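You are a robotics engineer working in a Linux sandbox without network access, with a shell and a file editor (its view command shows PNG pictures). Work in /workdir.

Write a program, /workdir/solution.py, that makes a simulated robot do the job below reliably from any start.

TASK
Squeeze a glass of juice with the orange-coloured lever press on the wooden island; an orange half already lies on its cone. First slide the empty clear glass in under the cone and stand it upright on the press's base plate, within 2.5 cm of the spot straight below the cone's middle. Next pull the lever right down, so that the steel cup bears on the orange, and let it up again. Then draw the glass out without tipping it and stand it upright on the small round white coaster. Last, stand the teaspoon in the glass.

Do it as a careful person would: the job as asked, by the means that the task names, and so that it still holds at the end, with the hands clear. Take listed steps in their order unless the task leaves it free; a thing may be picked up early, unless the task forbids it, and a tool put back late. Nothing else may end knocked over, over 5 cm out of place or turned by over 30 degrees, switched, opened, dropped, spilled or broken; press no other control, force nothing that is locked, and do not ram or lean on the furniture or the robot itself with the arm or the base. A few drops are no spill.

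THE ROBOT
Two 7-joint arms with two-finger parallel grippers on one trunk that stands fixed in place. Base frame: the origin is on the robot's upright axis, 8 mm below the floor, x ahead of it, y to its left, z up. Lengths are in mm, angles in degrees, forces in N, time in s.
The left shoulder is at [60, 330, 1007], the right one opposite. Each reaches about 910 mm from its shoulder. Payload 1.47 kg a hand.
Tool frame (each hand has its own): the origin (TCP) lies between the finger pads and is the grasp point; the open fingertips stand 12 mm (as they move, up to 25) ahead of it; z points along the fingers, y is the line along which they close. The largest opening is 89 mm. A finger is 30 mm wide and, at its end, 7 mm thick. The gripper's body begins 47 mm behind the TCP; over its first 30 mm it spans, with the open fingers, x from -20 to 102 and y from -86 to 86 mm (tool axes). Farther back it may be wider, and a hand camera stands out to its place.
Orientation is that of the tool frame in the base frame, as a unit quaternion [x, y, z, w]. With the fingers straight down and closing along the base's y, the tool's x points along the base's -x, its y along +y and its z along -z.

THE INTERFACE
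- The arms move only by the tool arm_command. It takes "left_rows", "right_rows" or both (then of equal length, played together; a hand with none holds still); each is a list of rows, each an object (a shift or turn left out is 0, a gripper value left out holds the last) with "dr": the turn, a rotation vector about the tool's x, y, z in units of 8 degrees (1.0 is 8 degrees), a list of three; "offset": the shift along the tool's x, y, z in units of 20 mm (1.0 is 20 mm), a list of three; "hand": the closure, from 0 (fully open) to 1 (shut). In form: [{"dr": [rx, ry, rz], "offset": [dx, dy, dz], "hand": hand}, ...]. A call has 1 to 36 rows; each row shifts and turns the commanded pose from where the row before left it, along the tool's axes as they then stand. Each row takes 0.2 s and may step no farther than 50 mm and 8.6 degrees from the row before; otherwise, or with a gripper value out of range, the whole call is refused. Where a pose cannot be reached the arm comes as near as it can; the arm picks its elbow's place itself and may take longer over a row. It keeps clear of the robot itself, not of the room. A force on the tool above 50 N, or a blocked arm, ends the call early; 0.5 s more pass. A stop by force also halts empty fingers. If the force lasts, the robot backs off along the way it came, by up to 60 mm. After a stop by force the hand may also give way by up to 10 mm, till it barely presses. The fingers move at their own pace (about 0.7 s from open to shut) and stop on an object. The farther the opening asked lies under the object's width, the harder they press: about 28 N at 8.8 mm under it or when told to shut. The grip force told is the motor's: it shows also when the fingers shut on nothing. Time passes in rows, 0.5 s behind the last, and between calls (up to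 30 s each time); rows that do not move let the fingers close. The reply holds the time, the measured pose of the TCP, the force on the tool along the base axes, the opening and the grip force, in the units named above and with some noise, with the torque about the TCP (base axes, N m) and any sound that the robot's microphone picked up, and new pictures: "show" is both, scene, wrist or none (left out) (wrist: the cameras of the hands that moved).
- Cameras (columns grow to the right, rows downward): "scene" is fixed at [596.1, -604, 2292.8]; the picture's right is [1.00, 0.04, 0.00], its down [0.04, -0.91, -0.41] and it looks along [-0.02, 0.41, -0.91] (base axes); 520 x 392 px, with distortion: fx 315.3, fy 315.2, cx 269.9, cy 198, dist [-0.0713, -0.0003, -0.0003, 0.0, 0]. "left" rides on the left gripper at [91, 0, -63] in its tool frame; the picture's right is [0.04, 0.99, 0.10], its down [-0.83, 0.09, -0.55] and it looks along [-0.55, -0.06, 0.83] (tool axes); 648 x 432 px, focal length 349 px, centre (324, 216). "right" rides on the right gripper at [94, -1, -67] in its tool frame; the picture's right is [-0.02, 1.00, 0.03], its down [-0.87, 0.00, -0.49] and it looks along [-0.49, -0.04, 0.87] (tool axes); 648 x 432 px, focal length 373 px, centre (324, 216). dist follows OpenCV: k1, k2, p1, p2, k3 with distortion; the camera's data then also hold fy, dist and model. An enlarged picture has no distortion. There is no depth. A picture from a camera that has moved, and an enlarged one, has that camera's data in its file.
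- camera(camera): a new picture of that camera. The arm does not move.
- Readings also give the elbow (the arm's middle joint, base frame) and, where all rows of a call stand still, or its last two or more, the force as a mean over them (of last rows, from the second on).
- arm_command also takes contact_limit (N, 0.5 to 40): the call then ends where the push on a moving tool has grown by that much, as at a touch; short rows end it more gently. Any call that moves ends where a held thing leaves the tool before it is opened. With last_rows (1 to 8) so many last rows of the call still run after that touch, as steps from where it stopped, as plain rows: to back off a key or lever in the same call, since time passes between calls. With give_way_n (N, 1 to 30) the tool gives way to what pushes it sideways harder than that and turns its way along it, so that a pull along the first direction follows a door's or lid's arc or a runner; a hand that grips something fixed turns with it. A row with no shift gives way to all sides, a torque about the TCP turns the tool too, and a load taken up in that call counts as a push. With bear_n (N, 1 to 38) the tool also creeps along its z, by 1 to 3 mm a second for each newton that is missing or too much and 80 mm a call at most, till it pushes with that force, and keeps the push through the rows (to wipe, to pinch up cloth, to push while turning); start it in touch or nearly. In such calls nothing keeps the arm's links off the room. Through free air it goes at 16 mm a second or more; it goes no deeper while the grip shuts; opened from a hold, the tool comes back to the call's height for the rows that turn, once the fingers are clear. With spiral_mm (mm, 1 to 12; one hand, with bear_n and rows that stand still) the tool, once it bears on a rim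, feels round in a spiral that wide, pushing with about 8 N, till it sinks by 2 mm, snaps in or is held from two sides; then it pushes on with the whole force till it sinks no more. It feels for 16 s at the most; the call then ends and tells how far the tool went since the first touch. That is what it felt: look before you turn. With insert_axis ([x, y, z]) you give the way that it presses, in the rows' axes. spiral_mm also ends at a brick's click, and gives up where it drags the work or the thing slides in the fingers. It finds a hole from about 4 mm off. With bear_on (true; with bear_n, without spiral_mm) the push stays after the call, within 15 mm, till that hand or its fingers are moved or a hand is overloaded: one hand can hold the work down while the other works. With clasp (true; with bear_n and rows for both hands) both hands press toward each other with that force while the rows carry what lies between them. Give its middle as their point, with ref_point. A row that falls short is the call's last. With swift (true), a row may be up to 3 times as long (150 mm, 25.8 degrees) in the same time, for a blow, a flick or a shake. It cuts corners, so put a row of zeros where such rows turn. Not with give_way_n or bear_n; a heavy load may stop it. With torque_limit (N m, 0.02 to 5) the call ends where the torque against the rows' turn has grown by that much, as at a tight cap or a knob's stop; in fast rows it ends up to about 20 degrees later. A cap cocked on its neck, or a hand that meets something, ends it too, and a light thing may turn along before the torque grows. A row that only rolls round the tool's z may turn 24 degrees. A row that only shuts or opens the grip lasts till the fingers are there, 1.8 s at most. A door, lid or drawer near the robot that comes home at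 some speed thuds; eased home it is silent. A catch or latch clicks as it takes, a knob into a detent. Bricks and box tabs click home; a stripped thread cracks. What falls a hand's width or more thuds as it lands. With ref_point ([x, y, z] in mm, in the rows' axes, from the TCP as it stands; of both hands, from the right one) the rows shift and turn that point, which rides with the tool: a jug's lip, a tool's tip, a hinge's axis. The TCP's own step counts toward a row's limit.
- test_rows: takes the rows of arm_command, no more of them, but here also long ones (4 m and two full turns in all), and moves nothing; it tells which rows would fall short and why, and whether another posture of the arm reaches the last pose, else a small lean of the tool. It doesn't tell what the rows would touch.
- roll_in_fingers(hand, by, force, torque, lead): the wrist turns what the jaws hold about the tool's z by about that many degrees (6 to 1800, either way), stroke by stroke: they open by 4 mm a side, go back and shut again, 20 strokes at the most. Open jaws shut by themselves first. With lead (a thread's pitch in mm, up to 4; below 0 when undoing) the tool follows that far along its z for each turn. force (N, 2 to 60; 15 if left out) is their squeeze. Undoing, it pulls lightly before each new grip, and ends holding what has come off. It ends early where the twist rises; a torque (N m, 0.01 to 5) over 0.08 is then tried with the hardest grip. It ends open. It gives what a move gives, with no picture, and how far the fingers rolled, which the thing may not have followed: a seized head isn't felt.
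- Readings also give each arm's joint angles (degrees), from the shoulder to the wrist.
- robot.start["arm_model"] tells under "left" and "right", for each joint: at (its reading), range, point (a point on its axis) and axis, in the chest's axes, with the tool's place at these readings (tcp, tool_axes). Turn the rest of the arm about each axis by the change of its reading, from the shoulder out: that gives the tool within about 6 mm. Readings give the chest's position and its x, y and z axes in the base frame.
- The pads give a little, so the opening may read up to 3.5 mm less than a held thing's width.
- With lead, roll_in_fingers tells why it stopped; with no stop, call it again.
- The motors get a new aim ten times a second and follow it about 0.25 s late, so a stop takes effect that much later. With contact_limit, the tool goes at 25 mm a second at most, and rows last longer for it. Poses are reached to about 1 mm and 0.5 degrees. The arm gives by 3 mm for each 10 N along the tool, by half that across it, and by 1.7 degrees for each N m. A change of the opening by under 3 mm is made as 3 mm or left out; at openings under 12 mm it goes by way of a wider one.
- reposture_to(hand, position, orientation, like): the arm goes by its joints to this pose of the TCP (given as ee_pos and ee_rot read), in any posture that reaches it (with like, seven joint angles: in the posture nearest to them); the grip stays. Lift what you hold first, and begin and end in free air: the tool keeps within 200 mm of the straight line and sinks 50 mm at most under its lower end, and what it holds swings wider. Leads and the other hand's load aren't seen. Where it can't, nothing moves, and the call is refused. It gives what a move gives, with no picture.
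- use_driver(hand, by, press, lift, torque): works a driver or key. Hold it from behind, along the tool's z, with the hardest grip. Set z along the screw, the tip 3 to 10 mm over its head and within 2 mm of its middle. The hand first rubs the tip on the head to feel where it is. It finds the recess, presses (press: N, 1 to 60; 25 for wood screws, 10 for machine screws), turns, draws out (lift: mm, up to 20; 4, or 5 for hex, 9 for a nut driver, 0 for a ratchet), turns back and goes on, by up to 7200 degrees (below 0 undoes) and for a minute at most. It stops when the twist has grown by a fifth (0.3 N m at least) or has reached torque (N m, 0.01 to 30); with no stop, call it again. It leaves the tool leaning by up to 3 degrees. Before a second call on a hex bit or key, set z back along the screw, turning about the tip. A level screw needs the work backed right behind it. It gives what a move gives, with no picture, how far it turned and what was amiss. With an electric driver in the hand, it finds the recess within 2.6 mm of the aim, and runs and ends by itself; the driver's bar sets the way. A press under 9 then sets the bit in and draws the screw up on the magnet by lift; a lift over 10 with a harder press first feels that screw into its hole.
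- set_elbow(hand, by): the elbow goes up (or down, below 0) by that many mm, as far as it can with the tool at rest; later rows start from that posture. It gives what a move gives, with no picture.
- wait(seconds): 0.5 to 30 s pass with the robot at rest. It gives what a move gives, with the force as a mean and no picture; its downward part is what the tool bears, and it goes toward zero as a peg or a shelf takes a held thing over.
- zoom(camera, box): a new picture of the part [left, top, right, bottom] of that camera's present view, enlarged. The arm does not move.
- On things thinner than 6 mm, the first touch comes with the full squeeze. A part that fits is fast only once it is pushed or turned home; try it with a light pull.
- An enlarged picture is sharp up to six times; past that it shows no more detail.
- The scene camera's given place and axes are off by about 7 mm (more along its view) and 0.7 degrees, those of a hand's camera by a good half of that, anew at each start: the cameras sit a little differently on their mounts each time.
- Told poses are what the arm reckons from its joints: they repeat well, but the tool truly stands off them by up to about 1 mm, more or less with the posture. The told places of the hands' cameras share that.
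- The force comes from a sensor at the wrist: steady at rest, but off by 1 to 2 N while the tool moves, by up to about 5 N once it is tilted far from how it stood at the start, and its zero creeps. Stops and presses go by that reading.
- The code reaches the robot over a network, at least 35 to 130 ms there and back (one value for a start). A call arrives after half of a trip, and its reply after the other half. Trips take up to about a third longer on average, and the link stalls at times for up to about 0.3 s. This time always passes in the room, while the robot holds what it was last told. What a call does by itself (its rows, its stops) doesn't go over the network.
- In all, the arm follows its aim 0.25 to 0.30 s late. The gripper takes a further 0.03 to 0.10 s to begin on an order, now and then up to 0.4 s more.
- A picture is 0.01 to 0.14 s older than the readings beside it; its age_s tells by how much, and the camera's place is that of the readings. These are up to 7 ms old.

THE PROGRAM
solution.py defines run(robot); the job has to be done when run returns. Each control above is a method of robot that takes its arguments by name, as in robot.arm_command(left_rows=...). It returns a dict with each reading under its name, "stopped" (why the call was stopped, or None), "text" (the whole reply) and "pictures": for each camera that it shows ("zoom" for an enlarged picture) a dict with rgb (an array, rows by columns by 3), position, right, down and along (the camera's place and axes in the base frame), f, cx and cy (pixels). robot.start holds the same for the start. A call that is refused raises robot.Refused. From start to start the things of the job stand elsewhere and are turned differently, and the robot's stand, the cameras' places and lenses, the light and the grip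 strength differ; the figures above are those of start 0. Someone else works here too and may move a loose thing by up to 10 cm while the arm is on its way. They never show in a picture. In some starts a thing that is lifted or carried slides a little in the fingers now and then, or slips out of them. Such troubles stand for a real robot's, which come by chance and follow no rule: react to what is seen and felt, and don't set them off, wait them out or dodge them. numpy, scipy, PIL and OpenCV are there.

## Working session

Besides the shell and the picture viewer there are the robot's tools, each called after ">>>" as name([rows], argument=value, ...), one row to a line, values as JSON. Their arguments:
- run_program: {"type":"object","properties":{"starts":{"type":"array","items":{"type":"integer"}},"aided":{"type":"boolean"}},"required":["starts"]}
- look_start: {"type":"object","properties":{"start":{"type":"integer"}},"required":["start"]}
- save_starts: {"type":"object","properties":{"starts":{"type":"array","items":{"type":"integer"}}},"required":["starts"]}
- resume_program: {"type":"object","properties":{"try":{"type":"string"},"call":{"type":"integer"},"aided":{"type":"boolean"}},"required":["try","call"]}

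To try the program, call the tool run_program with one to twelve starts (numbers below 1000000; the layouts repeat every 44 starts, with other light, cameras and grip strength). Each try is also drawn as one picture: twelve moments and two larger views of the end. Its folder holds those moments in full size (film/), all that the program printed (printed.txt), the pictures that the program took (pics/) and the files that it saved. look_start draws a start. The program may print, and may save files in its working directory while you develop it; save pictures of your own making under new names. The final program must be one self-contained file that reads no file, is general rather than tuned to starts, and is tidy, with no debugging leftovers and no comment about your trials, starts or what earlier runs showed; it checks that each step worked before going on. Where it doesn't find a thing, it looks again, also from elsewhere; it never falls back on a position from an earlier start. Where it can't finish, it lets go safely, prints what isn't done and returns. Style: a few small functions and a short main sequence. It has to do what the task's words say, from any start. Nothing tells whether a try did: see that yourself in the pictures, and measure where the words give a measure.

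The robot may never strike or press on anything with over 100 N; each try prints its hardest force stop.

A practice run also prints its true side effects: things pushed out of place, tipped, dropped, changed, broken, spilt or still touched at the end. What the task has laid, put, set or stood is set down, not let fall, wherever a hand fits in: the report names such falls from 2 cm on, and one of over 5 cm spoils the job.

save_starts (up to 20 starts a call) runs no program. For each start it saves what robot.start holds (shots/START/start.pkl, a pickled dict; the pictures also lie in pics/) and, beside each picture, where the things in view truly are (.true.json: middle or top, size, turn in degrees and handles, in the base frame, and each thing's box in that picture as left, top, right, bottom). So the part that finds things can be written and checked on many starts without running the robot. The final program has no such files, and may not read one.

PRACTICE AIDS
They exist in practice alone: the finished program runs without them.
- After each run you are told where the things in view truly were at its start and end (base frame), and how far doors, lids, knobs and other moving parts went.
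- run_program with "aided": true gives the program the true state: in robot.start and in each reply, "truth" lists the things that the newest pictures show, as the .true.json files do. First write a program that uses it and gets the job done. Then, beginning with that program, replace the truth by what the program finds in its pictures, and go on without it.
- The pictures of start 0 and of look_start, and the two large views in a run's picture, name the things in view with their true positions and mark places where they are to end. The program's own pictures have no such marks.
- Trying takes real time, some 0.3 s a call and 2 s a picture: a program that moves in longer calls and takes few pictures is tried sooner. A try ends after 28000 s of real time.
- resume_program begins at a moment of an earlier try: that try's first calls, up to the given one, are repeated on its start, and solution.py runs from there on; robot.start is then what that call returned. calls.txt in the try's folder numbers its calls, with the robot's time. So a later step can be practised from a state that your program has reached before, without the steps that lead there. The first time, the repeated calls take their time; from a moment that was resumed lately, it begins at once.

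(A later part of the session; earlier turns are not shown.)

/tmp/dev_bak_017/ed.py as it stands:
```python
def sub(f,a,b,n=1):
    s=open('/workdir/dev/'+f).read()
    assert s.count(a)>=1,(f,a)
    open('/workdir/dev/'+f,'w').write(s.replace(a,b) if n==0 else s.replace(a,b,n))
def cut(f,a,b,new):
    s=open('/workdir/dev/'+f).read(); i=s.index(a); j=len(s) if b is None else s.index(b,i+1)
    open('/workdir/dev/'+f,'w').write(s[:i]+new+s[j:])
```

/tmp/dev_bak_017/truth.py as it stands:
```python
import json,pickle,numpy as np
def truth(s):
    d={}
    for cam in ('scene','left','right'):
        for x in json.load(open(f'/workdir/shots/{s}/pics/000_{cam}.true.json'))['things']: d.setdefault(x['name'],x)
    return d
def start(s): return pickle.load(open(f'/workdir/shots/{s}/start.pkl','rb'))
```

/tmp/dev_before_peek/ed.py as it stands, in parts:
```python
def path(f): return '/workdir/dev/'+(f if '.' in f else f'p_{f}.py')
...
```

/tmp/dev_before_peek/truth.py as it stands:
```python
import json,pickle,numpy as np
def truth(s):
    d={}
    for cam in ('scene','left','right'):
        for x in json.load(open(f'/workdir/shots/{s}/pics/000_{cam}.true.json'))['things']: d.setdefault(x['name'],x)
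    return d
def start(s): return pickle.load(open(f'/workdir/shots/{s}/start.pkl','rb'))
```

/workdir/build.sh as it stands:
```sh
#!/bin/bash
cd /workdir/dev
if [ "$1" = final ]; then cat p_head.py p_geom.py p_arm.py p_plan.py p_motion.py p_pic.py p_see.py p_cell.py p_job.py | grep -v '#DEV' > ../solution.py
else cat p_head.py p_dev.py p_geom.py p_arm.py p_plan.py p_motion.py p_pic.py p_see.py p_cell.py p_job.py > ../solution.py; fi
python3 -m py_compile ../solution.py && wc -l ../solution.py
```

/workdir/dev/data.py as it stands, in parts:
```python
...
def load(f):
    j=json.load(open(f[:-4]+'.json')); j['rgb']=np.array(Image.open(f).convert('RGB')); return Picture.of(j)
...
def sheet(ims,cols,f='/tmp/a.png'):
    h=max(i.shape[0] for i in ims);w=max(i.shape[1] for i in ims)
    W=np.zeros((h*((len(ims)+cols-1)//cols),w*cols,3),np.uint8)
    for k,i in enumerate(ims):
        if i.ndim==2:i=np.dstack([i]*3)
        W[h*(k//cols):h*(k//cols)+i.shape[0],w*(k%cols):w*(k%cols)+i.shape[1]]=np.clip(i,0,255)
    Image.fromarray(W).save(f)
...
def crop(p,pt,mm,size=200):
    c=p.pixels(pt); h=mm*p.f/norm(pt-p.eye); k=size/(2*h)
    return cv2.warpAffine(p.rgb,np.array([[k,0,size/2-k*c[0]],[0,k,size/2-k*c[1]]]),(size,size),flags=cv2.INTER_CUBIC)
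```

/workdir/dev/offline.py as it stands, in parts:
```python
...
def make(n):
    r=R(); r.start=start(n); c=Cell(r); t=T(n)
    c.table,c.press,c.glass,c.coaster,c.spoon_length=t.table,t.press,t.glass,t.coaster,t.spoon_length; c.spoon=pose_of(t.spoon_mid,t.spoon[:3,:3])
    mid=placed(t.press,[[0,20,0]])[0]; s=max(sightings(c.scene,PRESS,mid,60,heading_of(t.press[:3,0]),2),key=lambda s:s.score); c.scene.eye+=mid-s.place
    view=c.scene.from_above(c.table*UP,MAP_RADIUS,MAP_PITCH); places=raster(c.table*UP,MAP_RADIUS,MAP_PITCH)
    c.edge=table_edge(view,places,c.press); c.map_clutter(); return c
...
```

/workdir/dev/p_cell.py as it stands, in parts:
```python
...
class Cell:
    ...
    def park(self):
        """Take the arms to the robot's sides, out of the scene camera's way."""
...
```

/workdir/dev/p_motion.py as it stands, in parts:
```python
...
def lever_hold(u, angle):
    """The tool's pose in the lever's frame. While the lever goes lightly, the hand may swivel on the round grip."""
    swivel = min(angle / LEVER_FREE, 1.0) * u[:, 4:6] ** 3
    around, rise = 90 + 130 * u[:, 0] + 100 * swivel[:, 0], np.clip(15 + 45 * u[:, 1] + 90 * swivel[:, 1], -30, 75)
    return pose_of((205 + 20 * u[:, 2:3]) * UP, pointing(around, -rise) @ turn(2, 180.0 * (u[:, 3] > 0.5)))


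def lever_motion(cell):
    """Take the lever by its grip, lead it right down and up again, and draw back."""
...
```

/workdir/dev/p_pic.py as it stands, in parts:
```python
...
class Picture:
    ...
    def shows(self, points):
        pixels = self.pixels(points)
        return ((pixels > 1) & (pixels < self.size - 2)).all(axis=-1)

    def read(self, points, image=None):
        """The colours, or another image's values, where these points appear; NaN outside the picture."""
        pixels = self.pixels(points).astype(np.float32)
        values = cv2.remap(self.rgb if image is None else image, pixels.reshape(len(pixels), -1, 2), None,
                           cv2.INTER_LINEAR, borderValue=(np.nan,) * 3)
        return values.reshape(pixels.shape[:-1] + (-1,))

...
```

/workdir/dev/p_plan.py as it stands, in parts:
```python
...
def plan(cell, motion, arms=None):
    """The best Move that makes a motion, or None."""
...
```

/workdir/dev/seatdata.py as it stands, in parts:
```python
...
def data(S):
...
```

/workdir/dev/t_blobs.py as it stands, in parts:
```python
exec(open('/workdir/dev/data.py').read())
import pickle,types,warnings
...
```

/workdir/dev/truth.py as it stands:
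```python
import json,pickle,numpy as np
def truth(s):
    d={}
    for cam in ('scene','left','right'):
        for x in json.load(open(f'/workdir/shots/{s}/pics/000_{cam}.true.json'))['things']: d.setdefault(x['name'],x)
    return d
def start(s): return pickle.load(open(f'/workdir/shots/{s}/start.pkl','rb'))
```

View /workdir/runs/047_start184/film.png

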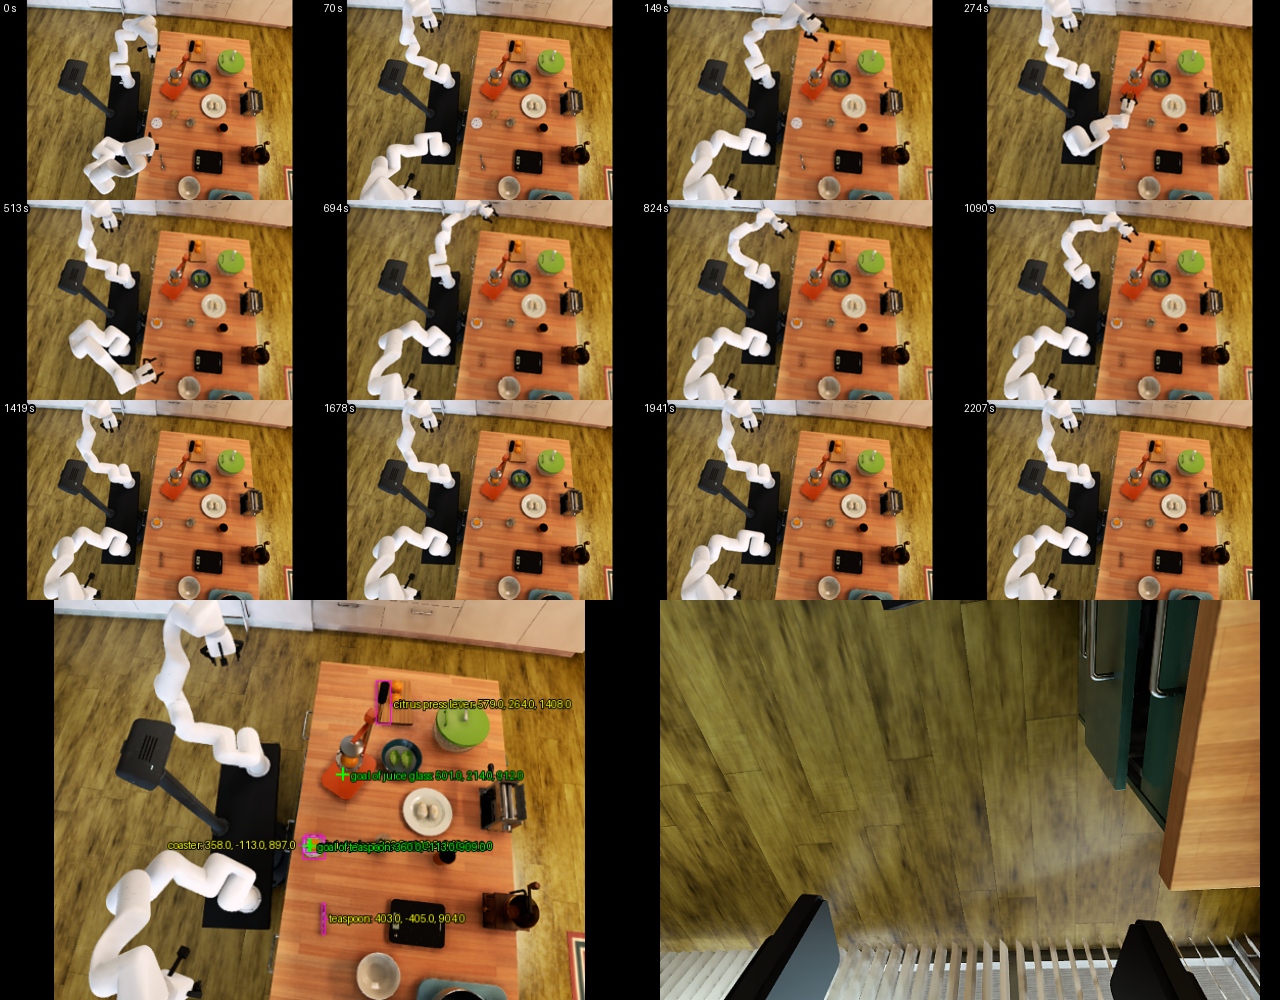

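```bash
cd /workdir; ls runs/047_start181 runs/047_start184; head -5 runs/047_start181/calls.txt; grep -n "wait" runs/047_start181/calls.txt | head -50
```

```text
runs/047_start181:
calls.txt
film
film.png
pics
printed.txt
solution.py

runs/047_start184:
calls.txt
film
film.png
pics
printed.txt
solution.py
1 2.1 s zoom
2 6.5 s arm_command
3 7.6 s wait
4 11.9 s arm_command
5 13.0 s wait
3:3 7.6 s wait
5:5 13.0 s wait
30:30 45.4 s wait
45:45 67.3 s wait
55:55 81.1 s wait
117:117 151.8 s wait
129:129 176.8 s wait
131:131 179.4 s wait
133:133 181.5 s wait
135:135 183.6 s wait
137:137 185.7 s wait
139:139 187.8 s wait
141:141 189.9 s wait
143:143 192.0 s wait
145:145 194.1 s wait
147:147 196.2 s wait
149:149 198.3 s wait
151:151 200.2 s wait
153:153 202.1 s wait
155:155 204.0 s wait
157:157 205.9 s wait
159:159 207.8 s wait
161:161 209.7 s wait
163:163 211.6 s wait
165:165 213.9 s wait
166:166 216.0 s wait
172:172 238.4 s wait
182:182 250.6 s wait
248:248 326.9 s wait
274:274 370.8 s wait
```

```bash
cd /workdir; cat dev/data.py; cat dev/p_dev.py; ls runs/047_start184/pics | grep png | sed -n '100,190p' | tr '\n' ' '; sed -n '255,300p' runs/047_start184/calls.txt | tr '\n' ';'
```

```text
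import sys,glob,json,time,os;sys.path.insert(0,'/workdir/dev')
from truth import *
from PIL import Image
import numpy as np
def src(names='head dev geom arm plan motion pic see cell job'): return ''.join(open(f'/workdir/dev/p_{n}.py').read() for n in names.split() if os.path.exists(f'/workdir/dev/p_{n}.py'))
exec(compile(src(),'lib','exec'))
note=lambda *a:print(*a)
np.set_printoptions(precision=1,suppress=True,linewidth=170)
def load(f):
    j=json.load(open(f[:-4]+'.json')); j['rgb']=np.array(Image.open(f).convert('RGB')); return Picture.of(j)
def tiles(d): return [load(f) for f in sorted(glob.glob(d+'/pics/*zoom.png'))[:9]]
def hands(d): return [load(f) for f in sorted(glob.glob(d+'/pics/*_left.png')+glob.glob(d+'/pics/*_right.png')) if '000_' not in f]
S10=[1,4,5,9,10,14,15,19,21,23,27,30]
class T:
    def __init__(s,n):
        t={**truth(n%44 if n%44<32 else 968+n%44)}; st=t['citrus press cup stand']; s.table=st['top'][2]-18
        s.press=pose_of(at_height(st['top'],s.table),turn(2,st['yaw']-180)); s.glass=at_height(t['juice glass']['centre'],s.table); s.gsize=t['juice glass']['size']
        s.coaster=at_height(t['coaster']['centre'],s.table+5.5); s.csize=t['coaster']['size'][0]; sp=t['teaspoon']; s.spoon_length=sp['size'][0]
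        R=turn(2,sp['yaw']+180); s.spoon=pose_of(at_height(sp['centre'],s.table)-R[:,0]*s.spoon_length/2,R); s.spoon_mid=at_height(sp['centre'],s.table); s.t=t
def sheet(ims,cols,f='/tmp/a.png'):
    h=max(i.shape[0] for i in ims);w=max(i.shape[1] for i in ims)
    W=np.zeros((h*((len(ims)+cols-1)//cols),w*cols,3),np.uint8)
    for k,i in enumerate(ims):
        if i.ndim==2:i=np.dstack([i]*3)
        W[h*(k//cols):h*(k//cols)+i.shape[0],w*(k%cols):w*(k%cols)+i.shape[1]]=np.clip(i,0,255)
    Image.fromarray(W).save(f)
def dang(a,b): return (heading_of(a[:3,0])-heading_of(b[:3,0])+180)%360-180
def ground(p,px,z):
    r=p.axes@np.r_[(np.array(px)-p.centre)/p.f,1]; return p.eye+r*(z-p.eye[2])/r[2]
def held(run):
    "hand pictures taken with the camera low and level (glass work)"
    out=[]
    for f in sorted(glob.glob(f'/workdir/runs/{run}/pics/*_left.json')+glob.glob(f'/workdir/runs/{run}/pics/*_right.json')):
        j=json.load(open(f))
        if j['position'][2]<1095 and j['along'][2]>-0.68: out.append(f[:-5]+'.png')
    return out
import re
DONE=['014_start6','014_start7']+['015_start%d'%n for n in (8,9,10,11,13)]+['017_start%d'%n for n in (12,14,15,16,17,18,19,20)]
def lastglass(r): return np.array([float(x) for x in re.findall(r'see glass hand \[([^\]]*)\]',open(f'/workdir/runs/{r}/log.txt').read())[-1].split()])
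def crop(p,pt,mm,size=200):
    c=p.pixels(pt); h=mm*p.f/norm(pt-p.eye); k=size/(2*h)
    return cv2.warpAffine(p.rgb,np.array([[k,0,size/2-k*c[0]],[0,k,size/2-k*c[1]]]),(size,size),flags=cv2.INTER_CUBIC)


import time as _time
np.set_printoptions(precision=1, suppress=True, linewidth=170)
_N = [0]
def note(*a):
    with open("log.txt", "a") as f: print(*[round(float(x), 1) if isinstance(x, (float, np.floating)) else x for x in a], file=f)
def draw_map(cell, verdict, taken, picture=None):
    im = np.nan_to_num((picture or cell.scene).from_above(cell.table * UP, MAP_RADIUS, MAP_PITCH).rgb); im[taken & ~ndimage.binary_erosion(taken)] = [0, 255, 255]
    hid = verdict == HIDDEN; im[hid & ~ndimage.binary_erosion(hid)] = [0, 0, 255]
    im[np.abs(cell.depth(cell.places)) < 3] = [255, 0, 255]
    if cell.blind_spot is not None: im[apart(cell.places, cell.blind_spot) < 12] = [0, 255, 0]
    _N[0] += 1; cv2.imwrite("map%d.png" % _N[0], im[::-1, 220:, ::-1].clip(0, 255).astype(np.uint8))
    return im[::-1, 220:]
1088_right.png 108_right.png 1092_right.png 1096_right.png 109_zoom.png 1100_right.png 111_right.png 113_right.png 115_right.png 118_right.png 122_right.png 126_scene.png 127_zoom.png 128_zoom.png 129_zoom.png 130_zoom.png 133_zoom.png 199_scene.png 200_zoom.png 201_zoom.png 202_zoom.png 203_zoom.png 204_zoom.png 206_right.png 210_zoom.png 211_scene.png 212_zoom.png 213_zoom.png 214_zoom.png 215_zoom.png 217_right.png 220_right.png 222_right.png 225_right.png 228_right.png 230_right.png 232_right.png 235_right.png 237_right.png 239_right.png 241_right.png 243_right.png 245_right.png 246_zoom.png 248_right.png 250_right.png 253_right.png 255_right.png 257_right.png 258_zoom.png 260_right.png 262_right.png 266_right.png 270_scene.png 271_zoom.png 272_zoom.png 273_zoom.png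 274_zoom.png 276_right.png 279_right.png 290_scene.png 291_zoom.png 292_zoom.png 293_zoom.png 294_zoom.png 295_zoom.png 297_right.png 300_zoom.png 301_zoom.png 302_zoom.png 303_zoom.png 304_zoom.png 305_zoom.png 306_zoom.png 307_zoom.png 308_zoom.png 309_zoom.png 310_zoom.png 311_zoom.png 312_zoom.png 313_zoom.png 314_zoom.png 315_zoom.png 316_zoom.png 318_zoom.png 319_zoom.png 321_left.png 325_left.png 330_left.png 334_left.png 339_right.png 255 332.1 s arm_command;256 336.6 s arm_command;257 337.6 s wait;258 337.7 s camera;259 337.7 s zoom;260 339.1 s zoom;261 339.4 s zoom;262 339.5 s zoom;263 339.6 s zoom;264 344.7 s arm_command;265 344.7 s camera;266 349.1 s arm_command;267 350.1 s wait;268 350.9 s zoom;269 351.0 s zoom;270 351.0 s zoom;271 351.1 s zoom;272 351.1 s zoom;273 351.2 s zoom;274 351.2 s zoom;275 351.3 s zoom;276 351.3 s zoom;277 351.4 s zoom;278 351.4 s zoom;279 351.5 s zoom;280 351.5 s zoom;281 351.6 s zoom;282 351.6 s zoom;283 351.7 s zoom;284 365.8 s zoom;285 366.5 s zoom;286 367.1 s zoom;287 372.1 s arm_command;288 372.2 s camera;289 376.7 s arm_command;290 377.8 s wait;291 383.5 s arm_command;292 383.5 s camera;293 388.0 s arm_command;294 389.0 s wait;295 394.9 s arm_command;296 395.0 s camera;297 399.5 s arm_command;298 400.5 s wait;299 406.3 s arm_command;300 406.3 s camera;
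```

```bash
cd /workdir && export OMP_NUM_THREADS=1 && cat > /tmp/v184.py <<'E'
exec(open('/workdir/dev/data.py').read())
d='/workdir/runs/047_start184/pics/'
fs=sorted(glob.glob(d+'*.png'),key=lambda f:int(os.path.basename(f).split('_')[0]))
pt=np.array([403,-405,900.])
ims=[]
for f in fs:
    n=int(os.path.basename(f).split('_')[0])
    if n<274 or 'scene' in f: continue
    p=load(f)
    if p.shows(pt) and ((pt-p.eye)@p.axes[:,2])>0 and ('zoom' not in f or n<300):
        im=crop(p,pt,90,260).copy(); cv2.putText(im,os.path.basename(f)[:-4],(4,16),0,0.5,(255,255,255)); ims.append(im)
print(len(ims))
sheet(ims[:15],5,'/workdir/pics/v184.png')
E
python3 /tmp/v184.py
```

```text
59
```

View /workdir/pics/v184.png

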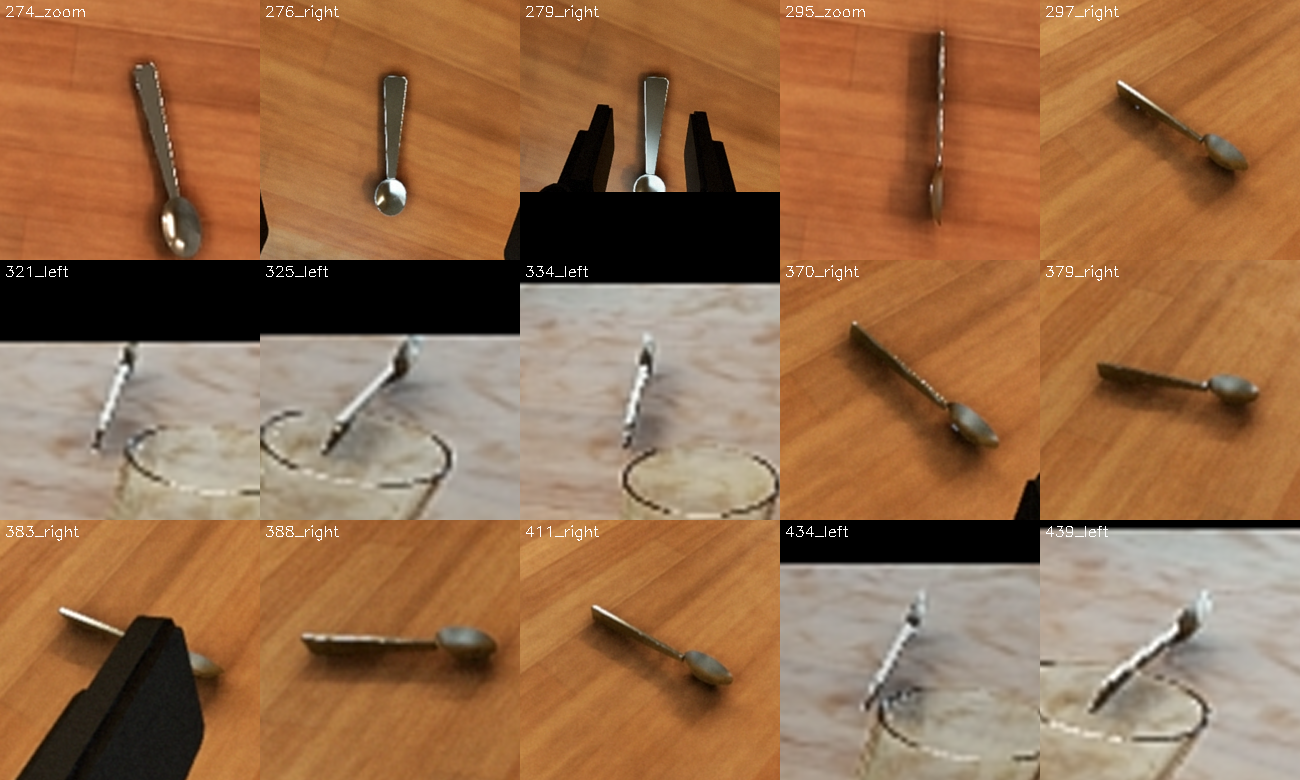

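```bash
cd /workdir && grep -n "#DEV" dev/p_job.py | head -30; sed -n '120,172p' runs/047_start181/calls.txt | tr '\n' ';'; ls runs/047_start181/film; ls dev
```

```text
9:        note("camera", arm.name, error, "%.2f" % contrast)  #DEV
18:    if picture: draw_map(cell, cell.second_looks[-1], cell.second_looks[-1] == TAKEN, picture)  #DEV
31:    note("table", height, arm.force)  #DEV
53:        note("measured", kind.name, close.place, "scene error", cell.scene_errors[kind.name][1])  #DEV
60:    note("press", cell.press[:3, 3], heading_of(cell.press[:3, 0]).round(1))  #DEV
112:        note("  ", leg, move.arm.pose[:3, 3], "w", move.arm.opening, "F", move.arm.force)  #DEV
121:    note("   level", apart(nearest[:3, 3], arm.aim[:3, 3]))  #DEV
160:        note("   down", bool(arm.readings["stopped"]), arm.pose[2, 3] - cell.glass[2] - GRIP_HEIGHT, arm.force)  #DEV
163:    if "truth" in cell.robot.start: note("TRUE", cell.robot.camera(camera=arm.name).get("truth"))  #DEV
197:        note("   lever", angle, "%.1f" % pulled(move), "push %.1f" % push, arm.force - idle, arm.opening)  #DEV
218:        note("   up", pulled(move), arm.force)  #DEV
234:    note("   touch", arm.pose[2, 3] - low[2, 3], arm.force)  #DEV
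280:    note("   in", stands, arm.pose[2, 3] - move.pose("leave")[2, 3], arm.force, arm.opening)  #DEV
335:            if _N[0] > 26: break  #DEV
336:            note("STEP", step.__name__, robot.wait(seconds=0.5)["time_s"])  #DEV
341:            note("TROUBLE", trouble)  #DEV
343:            if len(troubles) > 7 or "nowhere" in troubles[-1]: break  #DEV
120 153.1 s zoom;121 153.3 s zoom;122 153.6 s zoom;123 162.2 s arm_command;124 162.3 s zoom;125 164.5 s arm_command;126 166.5 s arm_command;127 168.1 s arm_command;128 175.7 s arm_command;129 176.8 s wait;130 178.4 s arm_command;131 179.4 s wait;132 180.4 s arm_command;133 181.5 s wait;134 182.5 s arm_command;135 183.6 s wait;136 184.6 s arm_command;137 185.7 s wait;138 186.7 s arm_command;139 187.8 s wait;140 188.8 s arm_command;141 189.9 s wait;142 190.9 s arm_command;143 192.0 s wait;144 193.0 s arm_command;145 194.1 s wait;146 195.1 s arm_command;147 196.2 s wait;148 197.2 s arm_command;149 198.3 s wait;150 199.1 s arm_command;151 200.2 s wait;152 201.0 s arm_command;153 202.1 s wait;154 202.9 s arm_command;155 204.0 s wait;156 204.8 s arm_command;157 205.9 s wait;158 206.7 s arm_command;159 207.8 s wait;160 208.6 s arm_command;161 209.7 s wait;162 210.5 s arm_command;163 211.6 s wait;164 212.8 s arm_command;165 213.9 s wait;166 216.0 s wait;167 224.6 s arm_command;168 226.6 s arm_command;169 228.6 s arm_command;170 230.4 s arm_command;171 237.3 s arm_command;172 238.4 s wait;00_0s.png
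01_19s.png
02_45s.png
03_67s.png
04_92s.png
05_116s.png
06_138s.png
07_176s.png
08_225s.png
09_265s.png
10_327s.png
11_373s.png
base.py
data.py
e1.py
e2.py
e2b.py
e2c.py
e3.py
e4.py
e5.py
e6.py
e7.py
ed.py
falsedata.py
kin.py
kin0.py
meas.py
offline.py
p_arm.py
p_cell.py
p_dev.py
p_geom.py
p_head.py
p_job.py
p_motion.py
p_pic.py
p_plan.py
p_see.py
pressdata.py
seatdata.py
t_blobs.py
t_blobs2.py
t_edge.py
t_edge2.py
t_finger.py
t_flip.py
t_flip2.py
t_flip3.py
t_juice.py
t_near.py
t_press.py
t_rim.py
t_seat.py
t_spoonhand.py
t_tiles.py
truth.py
```

View /workdir/runs/047_start181/film.png

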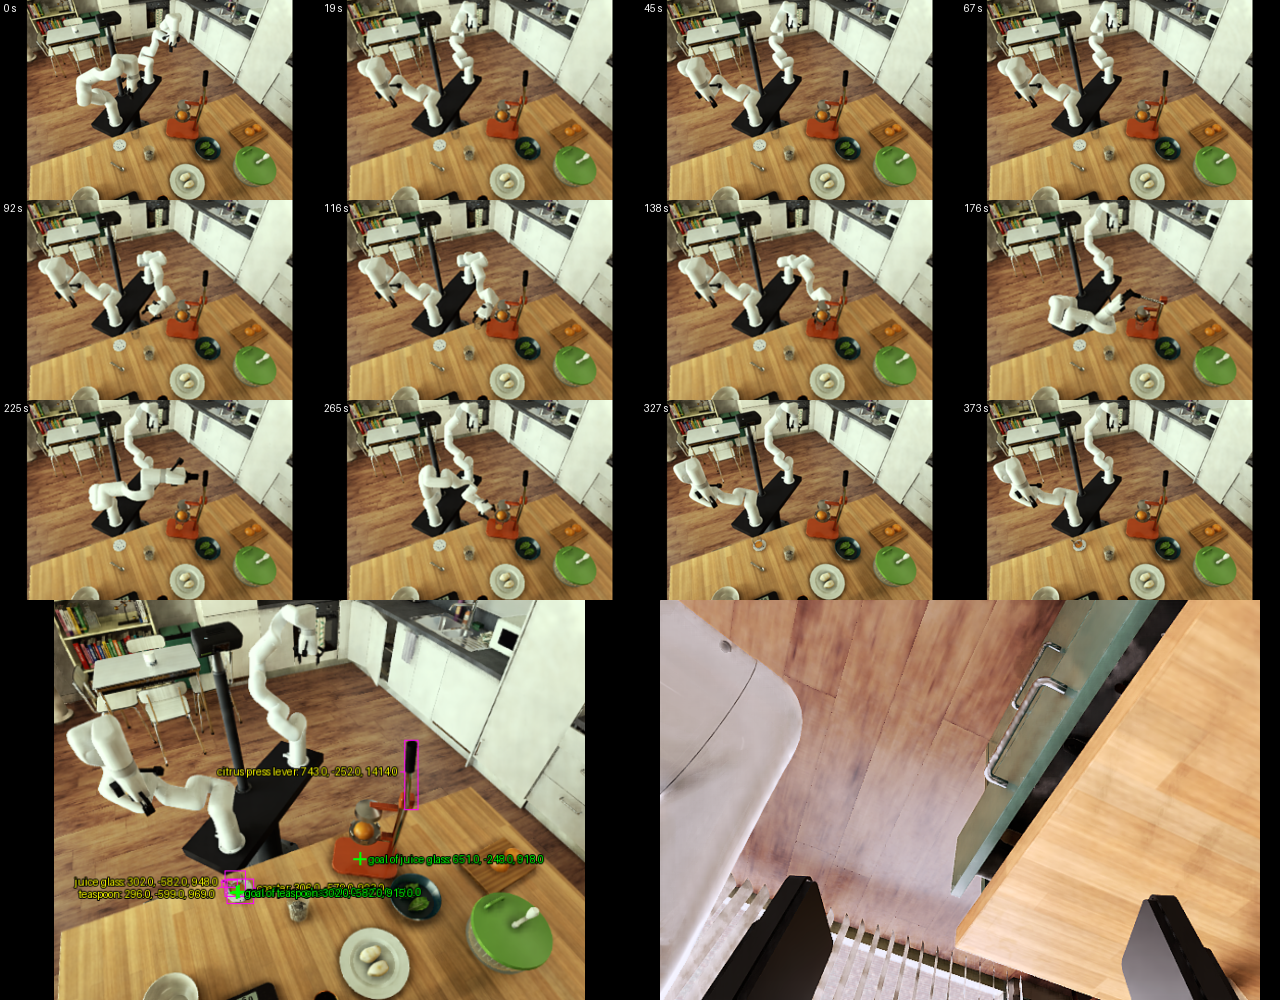

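```bash
cd /workdir && cat dev/ed.py && grep -h "lever" runs/04[456]_start*/log.txt | grep push | wc -l; for r in runs/0[1-4]*_start*; do n=${r##*start}; if [ $((n%44)) = 5 -o $((n%44)) = 14 -o $((n%44)) = 23 ] && [ -f $r/log.txt ]; then echo $r; grep "push" $r/log.txt | tail -2; fi; done
cat > solution.py <<'E'
def run(robot):
    s = robot.start
    for k in ("right_ee_pos", "right_ee_rot", "right_force", "right_moment", "right_width", "right_finger_force", "right_joint angles", "stopped"):
        print(k, s.get(k))
    robot.camera(camera="right")
    robot.zoom(camera="scene", box=[230, 140, 370, 280])
E
```

```text
def path(f): return '/workdir/dev/'+(f if '.' in f else f'p_{f}.py')
def sub(f,a,b,n=1):
    s=open(path(f)).read()
    assert s.count(a)>=1,(f,a)
    open(path(f),'w').write(s.replace(a,b) if n==0 else s.replace(a,b,n))
def cut(f,a,b,new):
    s=open(path(f)).read(); i=s.index(a); j=len(s) if b is None else s.index(b,i+1)
    open(path(f),'w').write(s[:i]+new+s[j:])
740
runs/013_start5
   lever 90.0 85.2 push 30.7 [ 4.   0.8 31.6] 30.4
   lever 91.5 85.2 push 38.6 [ 6.   1.7 40.3] 31.1
runs/017_start14
   lever 91.0 85.1 push 35.2 [ 1.3  2.8 36. ] 30.7
   lever 91.6 85.1 push 37.8 [ 1.9  3.1 38.8] 30.7
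runs/018_start23
   lever 94.3 85.2 push 35.9 [ 0.6 -3.2 36.8] 34.0
   lever 94.9 85.2 push 38.4 [-1.3 -2.6 39. ] 34.3
runs/021_start49
runs/024_start49
   lever 91.0 85.1 push 36.5 [ 5.5 -7.  37.5] 30.4
   lever 91.6 85.3 push 38.5 [ 6.8 -7.2 39.8] 30.4
runs/024_start58
   lever 90.7 85.1 push 35.8 [ 1.6  2.8 36.6] 30.0
   lever 91.3 85.1 push 40.6 [ 3.7  2.9 41.9] 30.9
runs/024_start67
   lever 90.7 85.2 push 35.7 [ 6.4 -0.7 37.1] 30.4
   lever 91.3 85.1 push 40.1 [ 5.7 -1.6 41.6] 30.8
runs/024_start93
runs/026_start93
   lever 90.4 84.8 push 36.2 [ 9.7 -3.7 37.9] 30.0
   lever 91.0 84.9 push 40.7 [12.5 -4.  43. ] 30.4
runs/027_start102
   lever 92.5 85.2 push 36.0 [ 1.4 -0.9 36.9] 31.1
   lever 93.1 85.2 push 38.6 [-1.1 -1.7 39.1] 31.1
runs/028_start111
   lever 90.7 85.1 push 31.3 [10.6  1.5 33.4] 29.6
   lever 91.3 85.1 push 38.4 [12.   3.4 41.1] 30.0
runs/033_start49
   lever 92.5 85.4 push 36.8 [10.7 -9.4 38.9] 31.4
   lever 93.1 85.6 push 39.2 [11.3 -9.9 41.6] 31.7
runs/034_start49
   lever 91.0 85.6 push 36.4 [-8.9  8.3 35.9] 30.4
   lever 91.6 86.0 push 37.3 [-10.6   8.6  36.6] 30.7
runs/044_start1026
   lever 90.1 85.1 push 32.7 [10.6 -7.9 34.3] 29.0
   lever 90.7 85.1 push 36.9 [10.7 -7.9 38.8] 29.7
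runs/044_start1079
   lever 92.5 85.9 push 36.8 [ 1.7  0.  37.8] 30.8
   lever 93.1 86.0 push 40.2 [ 2.8  0.5 41.6] 31.2
runs/045_start1017
   lever 89.5 85.0 push 32.3 [ 7.  -4.8 33.3] 28.8
   lever 90.1 85.1 push 34.7 [ 8.  -4.8 36. ] 28.8
runs/045_start1035
   lever 91.9 85.6 push 35.2 [ 1.2 -6.2 35.7] 30.8
   lever 92.5 85.6 push 38.8 [ 1.  -7.3 39.4] 31.2
runs/045_start1070
   lever 92.8 84.9 push 36.5 [ 0.8  0.5 37.4] 31.7
   lever 93.4 84.9 push 39.2 [ 0.  -0.7 40. ] 31.9
```

>>> resume_program(try="047_start181", call=164)

```text
start 181: the program ran to its end; ended at 213 s after 2 calls; force stops 0; side effects: none; picture: runs/048_start181/film.png
truly, at the start (base frame, mm): juice glass middle [373.0, -460.0, 942.0], turned -131.0 degrees; citrus press cup stand top [650.0, -248.0, 918.0], turned 108.0 degrees; citrus press lever middle [743.0, -252.0, 1414.0], turned to -0.0 degrees (shut 0.0, open 85.0); coaster middle [306.0, -579.0, 903.0], turned -129.0 degrees; teaspoon middle [383.0, -719.0, 903.0], turned -4.0 degrees; citrus press cup middle [656.0, -246.0, 1193.0], slid to 0.0 (shut 0.0, open 78.0); orange half middle [650.0, -248.0, 1090.0], turned 38.0 degrees; rice beaker middle [544.0, -559.0, 951.0], turned 67.0 degrees; citrus press middle [669.0, -242.0, 1088.0], turned -72.0 degrees
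truly, at the end (base frame, mm): juice glass middle [642.0, -250.0, 960.0], turned -103.0 degrees; citrus press cup stand top [650.0, -248.0, 918.0], turned 108.0 degrees; citrus press lever middle [743.0, -252.0, 1414.0], turned to -0.0 degrees (shut 0.0, open 85.0); coaster middle [306.0, -579.0, 903.0], turned -129.0 degrees; teaspoon middle [383.0, -719.0, 903.0], turned -4.0 degrees; juice glass top [642.0, -250.0, 927.0], turned -103.0 degrees; citrus press cup middle [656.0, -246.0, 1193.0], slid to 0.0 (shut 0.0, open 78.0); orange half middle [650.0, -248.0, 1089.0], turned 38.0 degrees; citrus press middle [669.0, -242.0, 1088.0], turned -72.0 degrees; rice beaker middle [544.0, -559.0, 951.0], turned 67.0 degrees; lettuce leaf middle [870.0, -315.0, 919.0], turned 54.0 degrees
truly, parts that move: citrus press lever turns from 0 (shut) to 85 (open) degrees: -0 at the start, -0 to 79.7 on the way, -0 at the end; citrus press cup slides from 0 (shut) to 78 (open) mm: 0 at the start, 0 to 72.2 on the way, 0 at the end; utensil drawer slides from 0 (shut) to 360 (open) mm: 66.3 at the start, 66.3 to 66.3 on the way, 66.3 at the end; kitchen scale tare button slides from 0 (shut) to 2 (open) mm: -0 at the start, -0 to -0 on the way, -0 at the end; spice drawer slides from 0 (shut) to 360 (open) mm: 0 at the start, 0 to 0 on the way, 0 at the end; cutlery drawer slides from 0 (shut) to 360 (open) mm: 0 at the start, 0 to 0 on the way, 0 at the end
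right_ee_pos [557.5, -314.6, 1222.8]
right_ee_rot [0.149, 0.198, 0.964, -0.094]
right_force [-2.3, -1.0, 1.8]
right_moment [-0.27, 0.32, -0.06]
right_width 0.0
right_finger_force 21.7
right_joint angles [121.4, -78.8, -103.0, 105.8, -89.1, -77.5, -34.0]
stopped stopped in row 2 (right hand): the held thing left the tool; the commanded pose is now the measured one
```

```bash
cd /workdir && ./build.sh; cat dev/offline.py; python3 - <<'E'
import glob,re
rows=[]
for f in sorted(glob.glob('/workdir/runs/0*/log.txt')):
    L=[l for l in open(f) if ' push ' in l]
    if not L: continue
    v=[(float(l.split()[1]),float(l.split()[2]),float(l.split()[4]),float(l.split()[-1])) for l in L]
    at=[p for a,b,p,w in v if b>v[-1][1]-0.6]
    rows.append((f.split('/')[-2],)+v[-1]+(at[0],))
import numpy as np
a=np.array([r[1:] for r in rows]); print(len(a)); 
for i,n in enumerate('cmd pulled push width push_at_bottom'.split()): print(n,np.percentile(a[:,i],[0,2,10,50,90,98,100]).round(1))
for r in sorted(rows,key=lambda r:r[3])[:8]: print(r)
for r in sorted(rows,key=lambda r:r[2])[:4]: print(r)
E
```

```text
1667 ../solution.py
exec(open('/workdir/dev/data.py').read())
cv2.setNumThreads(1); os.chdir('/tmp')
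note=lambda *a:print(*[str(x).replace('_motion','') for x in a[(a[0]=='plan'):(6 if a[1:2]==('lever_motion',) else 4)]],end='; ') if a[0]!='park' or a[2]=='inf' else 0
class R: pass
def sim(arm,*poses,**k):
    q=arm.joints[None]
    for g in poses:
        for p in between(arm.tool(q),g[None],15,4): q=arm.stepped(q,p)
    arm.readings[arm.name+'_joint angles']=q[0]*arm.signs; t=arm.tool(q[0]); arm.aim=t
    arm.readings[arm.name+'_ee_pos']=t[:3,3]; arm.readings[arm.name+'_ee_rot']=Rotation.from_matrix(t[:3,:3]).as_quat()
Arm.move=sim
def make(n):
    r=R(); r.start=start(n); c=Cell(r); t=T(n)
    c.table,c.press,c.glass,c.coaster,c.spoon_length=t.table,t.press,t.glass,t.coaster,t.spoon_length; c.spoon=pose_of(t.spoon_mid,t.spoon[:3,:3])
    mid=placed(t.press,[[0,20,0]])[0]; s=max(sightings(c.scene,PRESS,mid,60,heading_of(t.press[:3,0]),2),key=lambda s:s.score); c.scene.eye+=mid-s.place
    view=c.scene.from_above(c.table*UP,MAP_RADIUS,MAP_PITCH); places=raster(c.table*UP,MAP_RADIUS,MAP_PITCH)
    c.edge=table_edge(view,places,c.press); c.map_clutter(); return c
def do(c,ms):
    try: m=begin(c,ms,'')
    except Trouble: print('FAIL!!',end=' ');return
    legs=m.motion(m.arm,m.choice)[0]; sim(m.arm,*[p[0] for p,_ in legs.values()]); return m
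def carry(c,goal):
    for k in range(3):
        m=do(c,[glass_motion(c,lambda s=s:s) for s in [goal]+c.free_spots(c.edge[:3,3]+130*c.edge[:3,0],60)])
        if not m: break
        c.glass=c.ground(shifted(m.pose('leave'),GRIP_AHEAD)[:3,3]); c.park()
        if apart(c.glass,goal)<10: return
    c.glass=goal
if __name__=='__main__':
  for n in map(int,sys.argv[1:]):
    t0=time.time(); c=make(n);print(n,end=': '); c.park()
    sh=min((a.shoulder for a in c.arms),key=lambda p:apart(p,c.coaster))
    do(c,map(touch_motion,c.free_spots(sh+max(400,80-c.depth(sh))*c.edge[:3,0],55))); c.park()
    do(c,[view_motion(c,c.press[:3,3]+20*UP,d,heading_of(c.press[:3,0])+90) for d in (400,500)]); c.park()
    carry(c,c.spot); do(c,[lever_motion(c)]); c.park(); carry(c,c.coaster)
    for k in range(3):
        m=plan(c,spoon_motion(c))
        if m: break
        mid=c.spoon[:3,3]
        m=do(c,[fetch_motion(c,p,o) for s in map(c.shoulder_near,(c.glass,mid)) for room in (105,55) for p in c.free_spots(s+(mid-s)*480/apart(s,mid),room,3) for o in (60.,36.)])
        if m: print('tilt %.0f skew %.0f'%(58*m.choice[0,0],62*m.choice[0,2]),m.pose('leave')[:2,3],end='; ')
        if not m: break
        c.spoon=m.pose('leave')@np.linalg.inv(m.pose('take'))@c.spoon; c.park()
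    print('%.0fs'%(time.time()-t0),flush=True)
124
cmd [90.1 90.5 91.3 93.1 94.9 95.8 96.4]
pulled [83.1 83.5 84.7 85.1 85.4 85.9 86.1]
push [ 3.6  5.2 35.  38.8 40.4 41.  41.7]
width [28.8 29.3 30.  30.8 32.2 33.4 34.3]
push_at_bottom [24.6 25.3 26.6 31.6 36.3 37.6 38.6]
('046_start1080', 95.2, 83.3, 3.6, 32.0, 31.9)
('028_start64', 95.2, 83.8, 4.3, 32.4, 27.8)
('026_start46', 95.5, 83.8, 4.4, 32.8, 24.6)
('026_start47', 93.1, 83.1, 6.1, 30.8, 34.7)
('028_start70', 95.8, 83.8, 6.1, 32.0, 32.3)
('044_start1008', 95.5, 83.2, 7.0, 33.5, 33.9)
('012_start0', 91.5, 84.8, 29.4, 29.6, 29.4)
('012_start1', 91.5, 85.3, 29.4, 30.0, 29.4)
('026_start47', 93.1, 83.1, 6.1, 30.8, 34.7)
('044_start1008', 95.5, 83.2, 7.0, 33.5, 33.9)
('046_start1080', 95.2, 83.3, 3.6, 32.0, 31.9)
('026_start46', 95.5, 83.8, 4.4, 32.8, 24.6)
```

```bash
cd /workdir && export OMP_NUM_THREADS=1 && cat > dev/t_lever.py <<'E'
__name__='x'
exec(open('/workdir/dev/offline.py').read())
note=lambda *a:0
reps=int(sys.argv[1])
for n in map(int,sys.argv[2:]):
    t0=time.time(); c=make(n); c.park(); c.glass=c.spot; out=[]
    for k in range(reps):
        m=plan(c,lever_motion(c))
        if not m: out.append('none'); continue
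        h=lever_hold(m.choice,85.)[0]; out.append('%.2f'%(1-h[1,1]**2))
    print(n,*out,'%.0fs'%((time.time()-t0)/reps),flush=True)
E
(timeout 560 python3 dev/t_lever.py 20 5 14 23 > /tmp/l1.txt 2>&1 &) ; timeout 560 python3 dev/t_lever.py 3 $(seq 0 31) $(seq 1000 1011) > /tmp/l2.txt 2>&1; cat /tmp/l1.txt; cat /tmp/l2.txt | tr '\n' ';'
```

```text
Traceback (most recent call last):
  File "/workdir/dev/t_lever.py", line 6, in <module>
    t0=time.time(); c=make(n); c.park(); c.glass=c.spot; out=[]
                               ~~~~~~^^
  File "lib", line 1264, in park
  File "lib", line 273, in renew_aim
  File "lib", line 269, in rest
AttributeError: 'R' object has no attribute 'wait'
Traceback (most recent call last):;  File "/workdir/dev/t_lever.py", line 6, in <module>;    t0=time.time(); c=make(n); c.park(); c.glass=c.spot; out=[];                               ~~~~~~^^;  File "lib", line 1264, in park;  File "lib", line 273, in renew_aim;  File "lib", line 269, in rest;AttributeError: 'R' object has no attribute 'wait';
```

```bash
cd /workdir && export OMP_NUM_THREADS=1 && sed -i 's/^Arm.move=sim/Arm.move=sim; Arm.renew_aim=lambda s:0/' dev/offline.py
timeout 560 python3 dev/t_lever.py 20 5 14 23 > /tmp/l1.txt 2>&1 &
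timeout 560 python3 dev/t_lever.py 3 $(seq 0 31) $(seq 1000 1011) > /tmp/l2.txt 2>&1; wait; cat /tmp/l1.txt; cat /tmp/l2.txt | tr '\n' ';'
```

```text
5 0.04 0.03 0.00 0.03 0.25 0.13 0.04 0.14 0.73 0.10 0.00 0.08 0.00 0.03 0.02 0.06 0.44 0.00 0.02 0.02 1s
14 0.11 0.05 0.05 0.58 0.02 0.07 0.02 0.07 0.00 0.16 0.08 0.10 0.15 0.04 0.08 0.01 0.01 0.00 0.09 0.08 1s
23 0.04 0.02 0.05 0.03 0.15 0.01 0.35 0.03 0.13 0.03 0.00 0.01 0.25 0.04 0.00 0.04 0.15 0.01 0.08 0.09 1s
0 0.08 0.03 0.02 2s;1 0.03 0.00 0.00 2s;2 0.01 0.01 0.01 2s;3 0.01 0.00 0.00 2s;4 0.02 0.01 0.14 2s;5 0.02 0.01 0.00 3s;6 0.03 0.03 0.00 2s;7 0.02 0.05 0.02 2s;8 0.12 0.14 0.03 2s;9 0.03 0.05 0.03 2s;10 0.04 0.03 0.01 2s;11 0.14 0.03 0.00 2s;12 0.12 0.03 0.06 2s;13 0.01 0.02 0.00 2s;14 0.02 0.09 0.03 2s;15 0.03 0.12 0.00 2s;16 0.17 0.18 0.01 2s;17 0.01 0.12 0.00 2s;18 0.05 0.01 0.01 2s;19 0.00 0.01 0.11 2s;20 0.00 0.08 0.05 2s;21 0.00 0.00 0.06 2s;22 0.01 0.08 0.00 2s;23 0.01 0.00 0.06 2s;24 0.00 0.10 0.04 2s;25 0.03 0.02 0.02 2s;26 0.00 0.01 0.04 2s;27 0.00 0.00 0.03 2s;28 0.24 0.00 0.04 2s;29 0.10 0.00 0.02 2s;30 0.07 0.03 0.02 2s;31 0.00 0.00 0.07 2s;1000 0.10 0.09 0.23 2s;1001 0.05 0.21 0.00 2s;1002 0.00 0.01 0.01 2s;1003 0.00 0.18 0.05 2s;1004 0.01 0.03 0.09 2s;1005 0.04 0.00 0.01 2s;1006 0.07 0.07 0.14 2s;1007 0.06 0.06 0.10 2s;1008 0.03 0.13 0.02 2s;1009 0.01 0.01 0.02 2s;1010 0.01 0.01 0.01 2s;1011 0.01 0.10 0.00 2s;
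```

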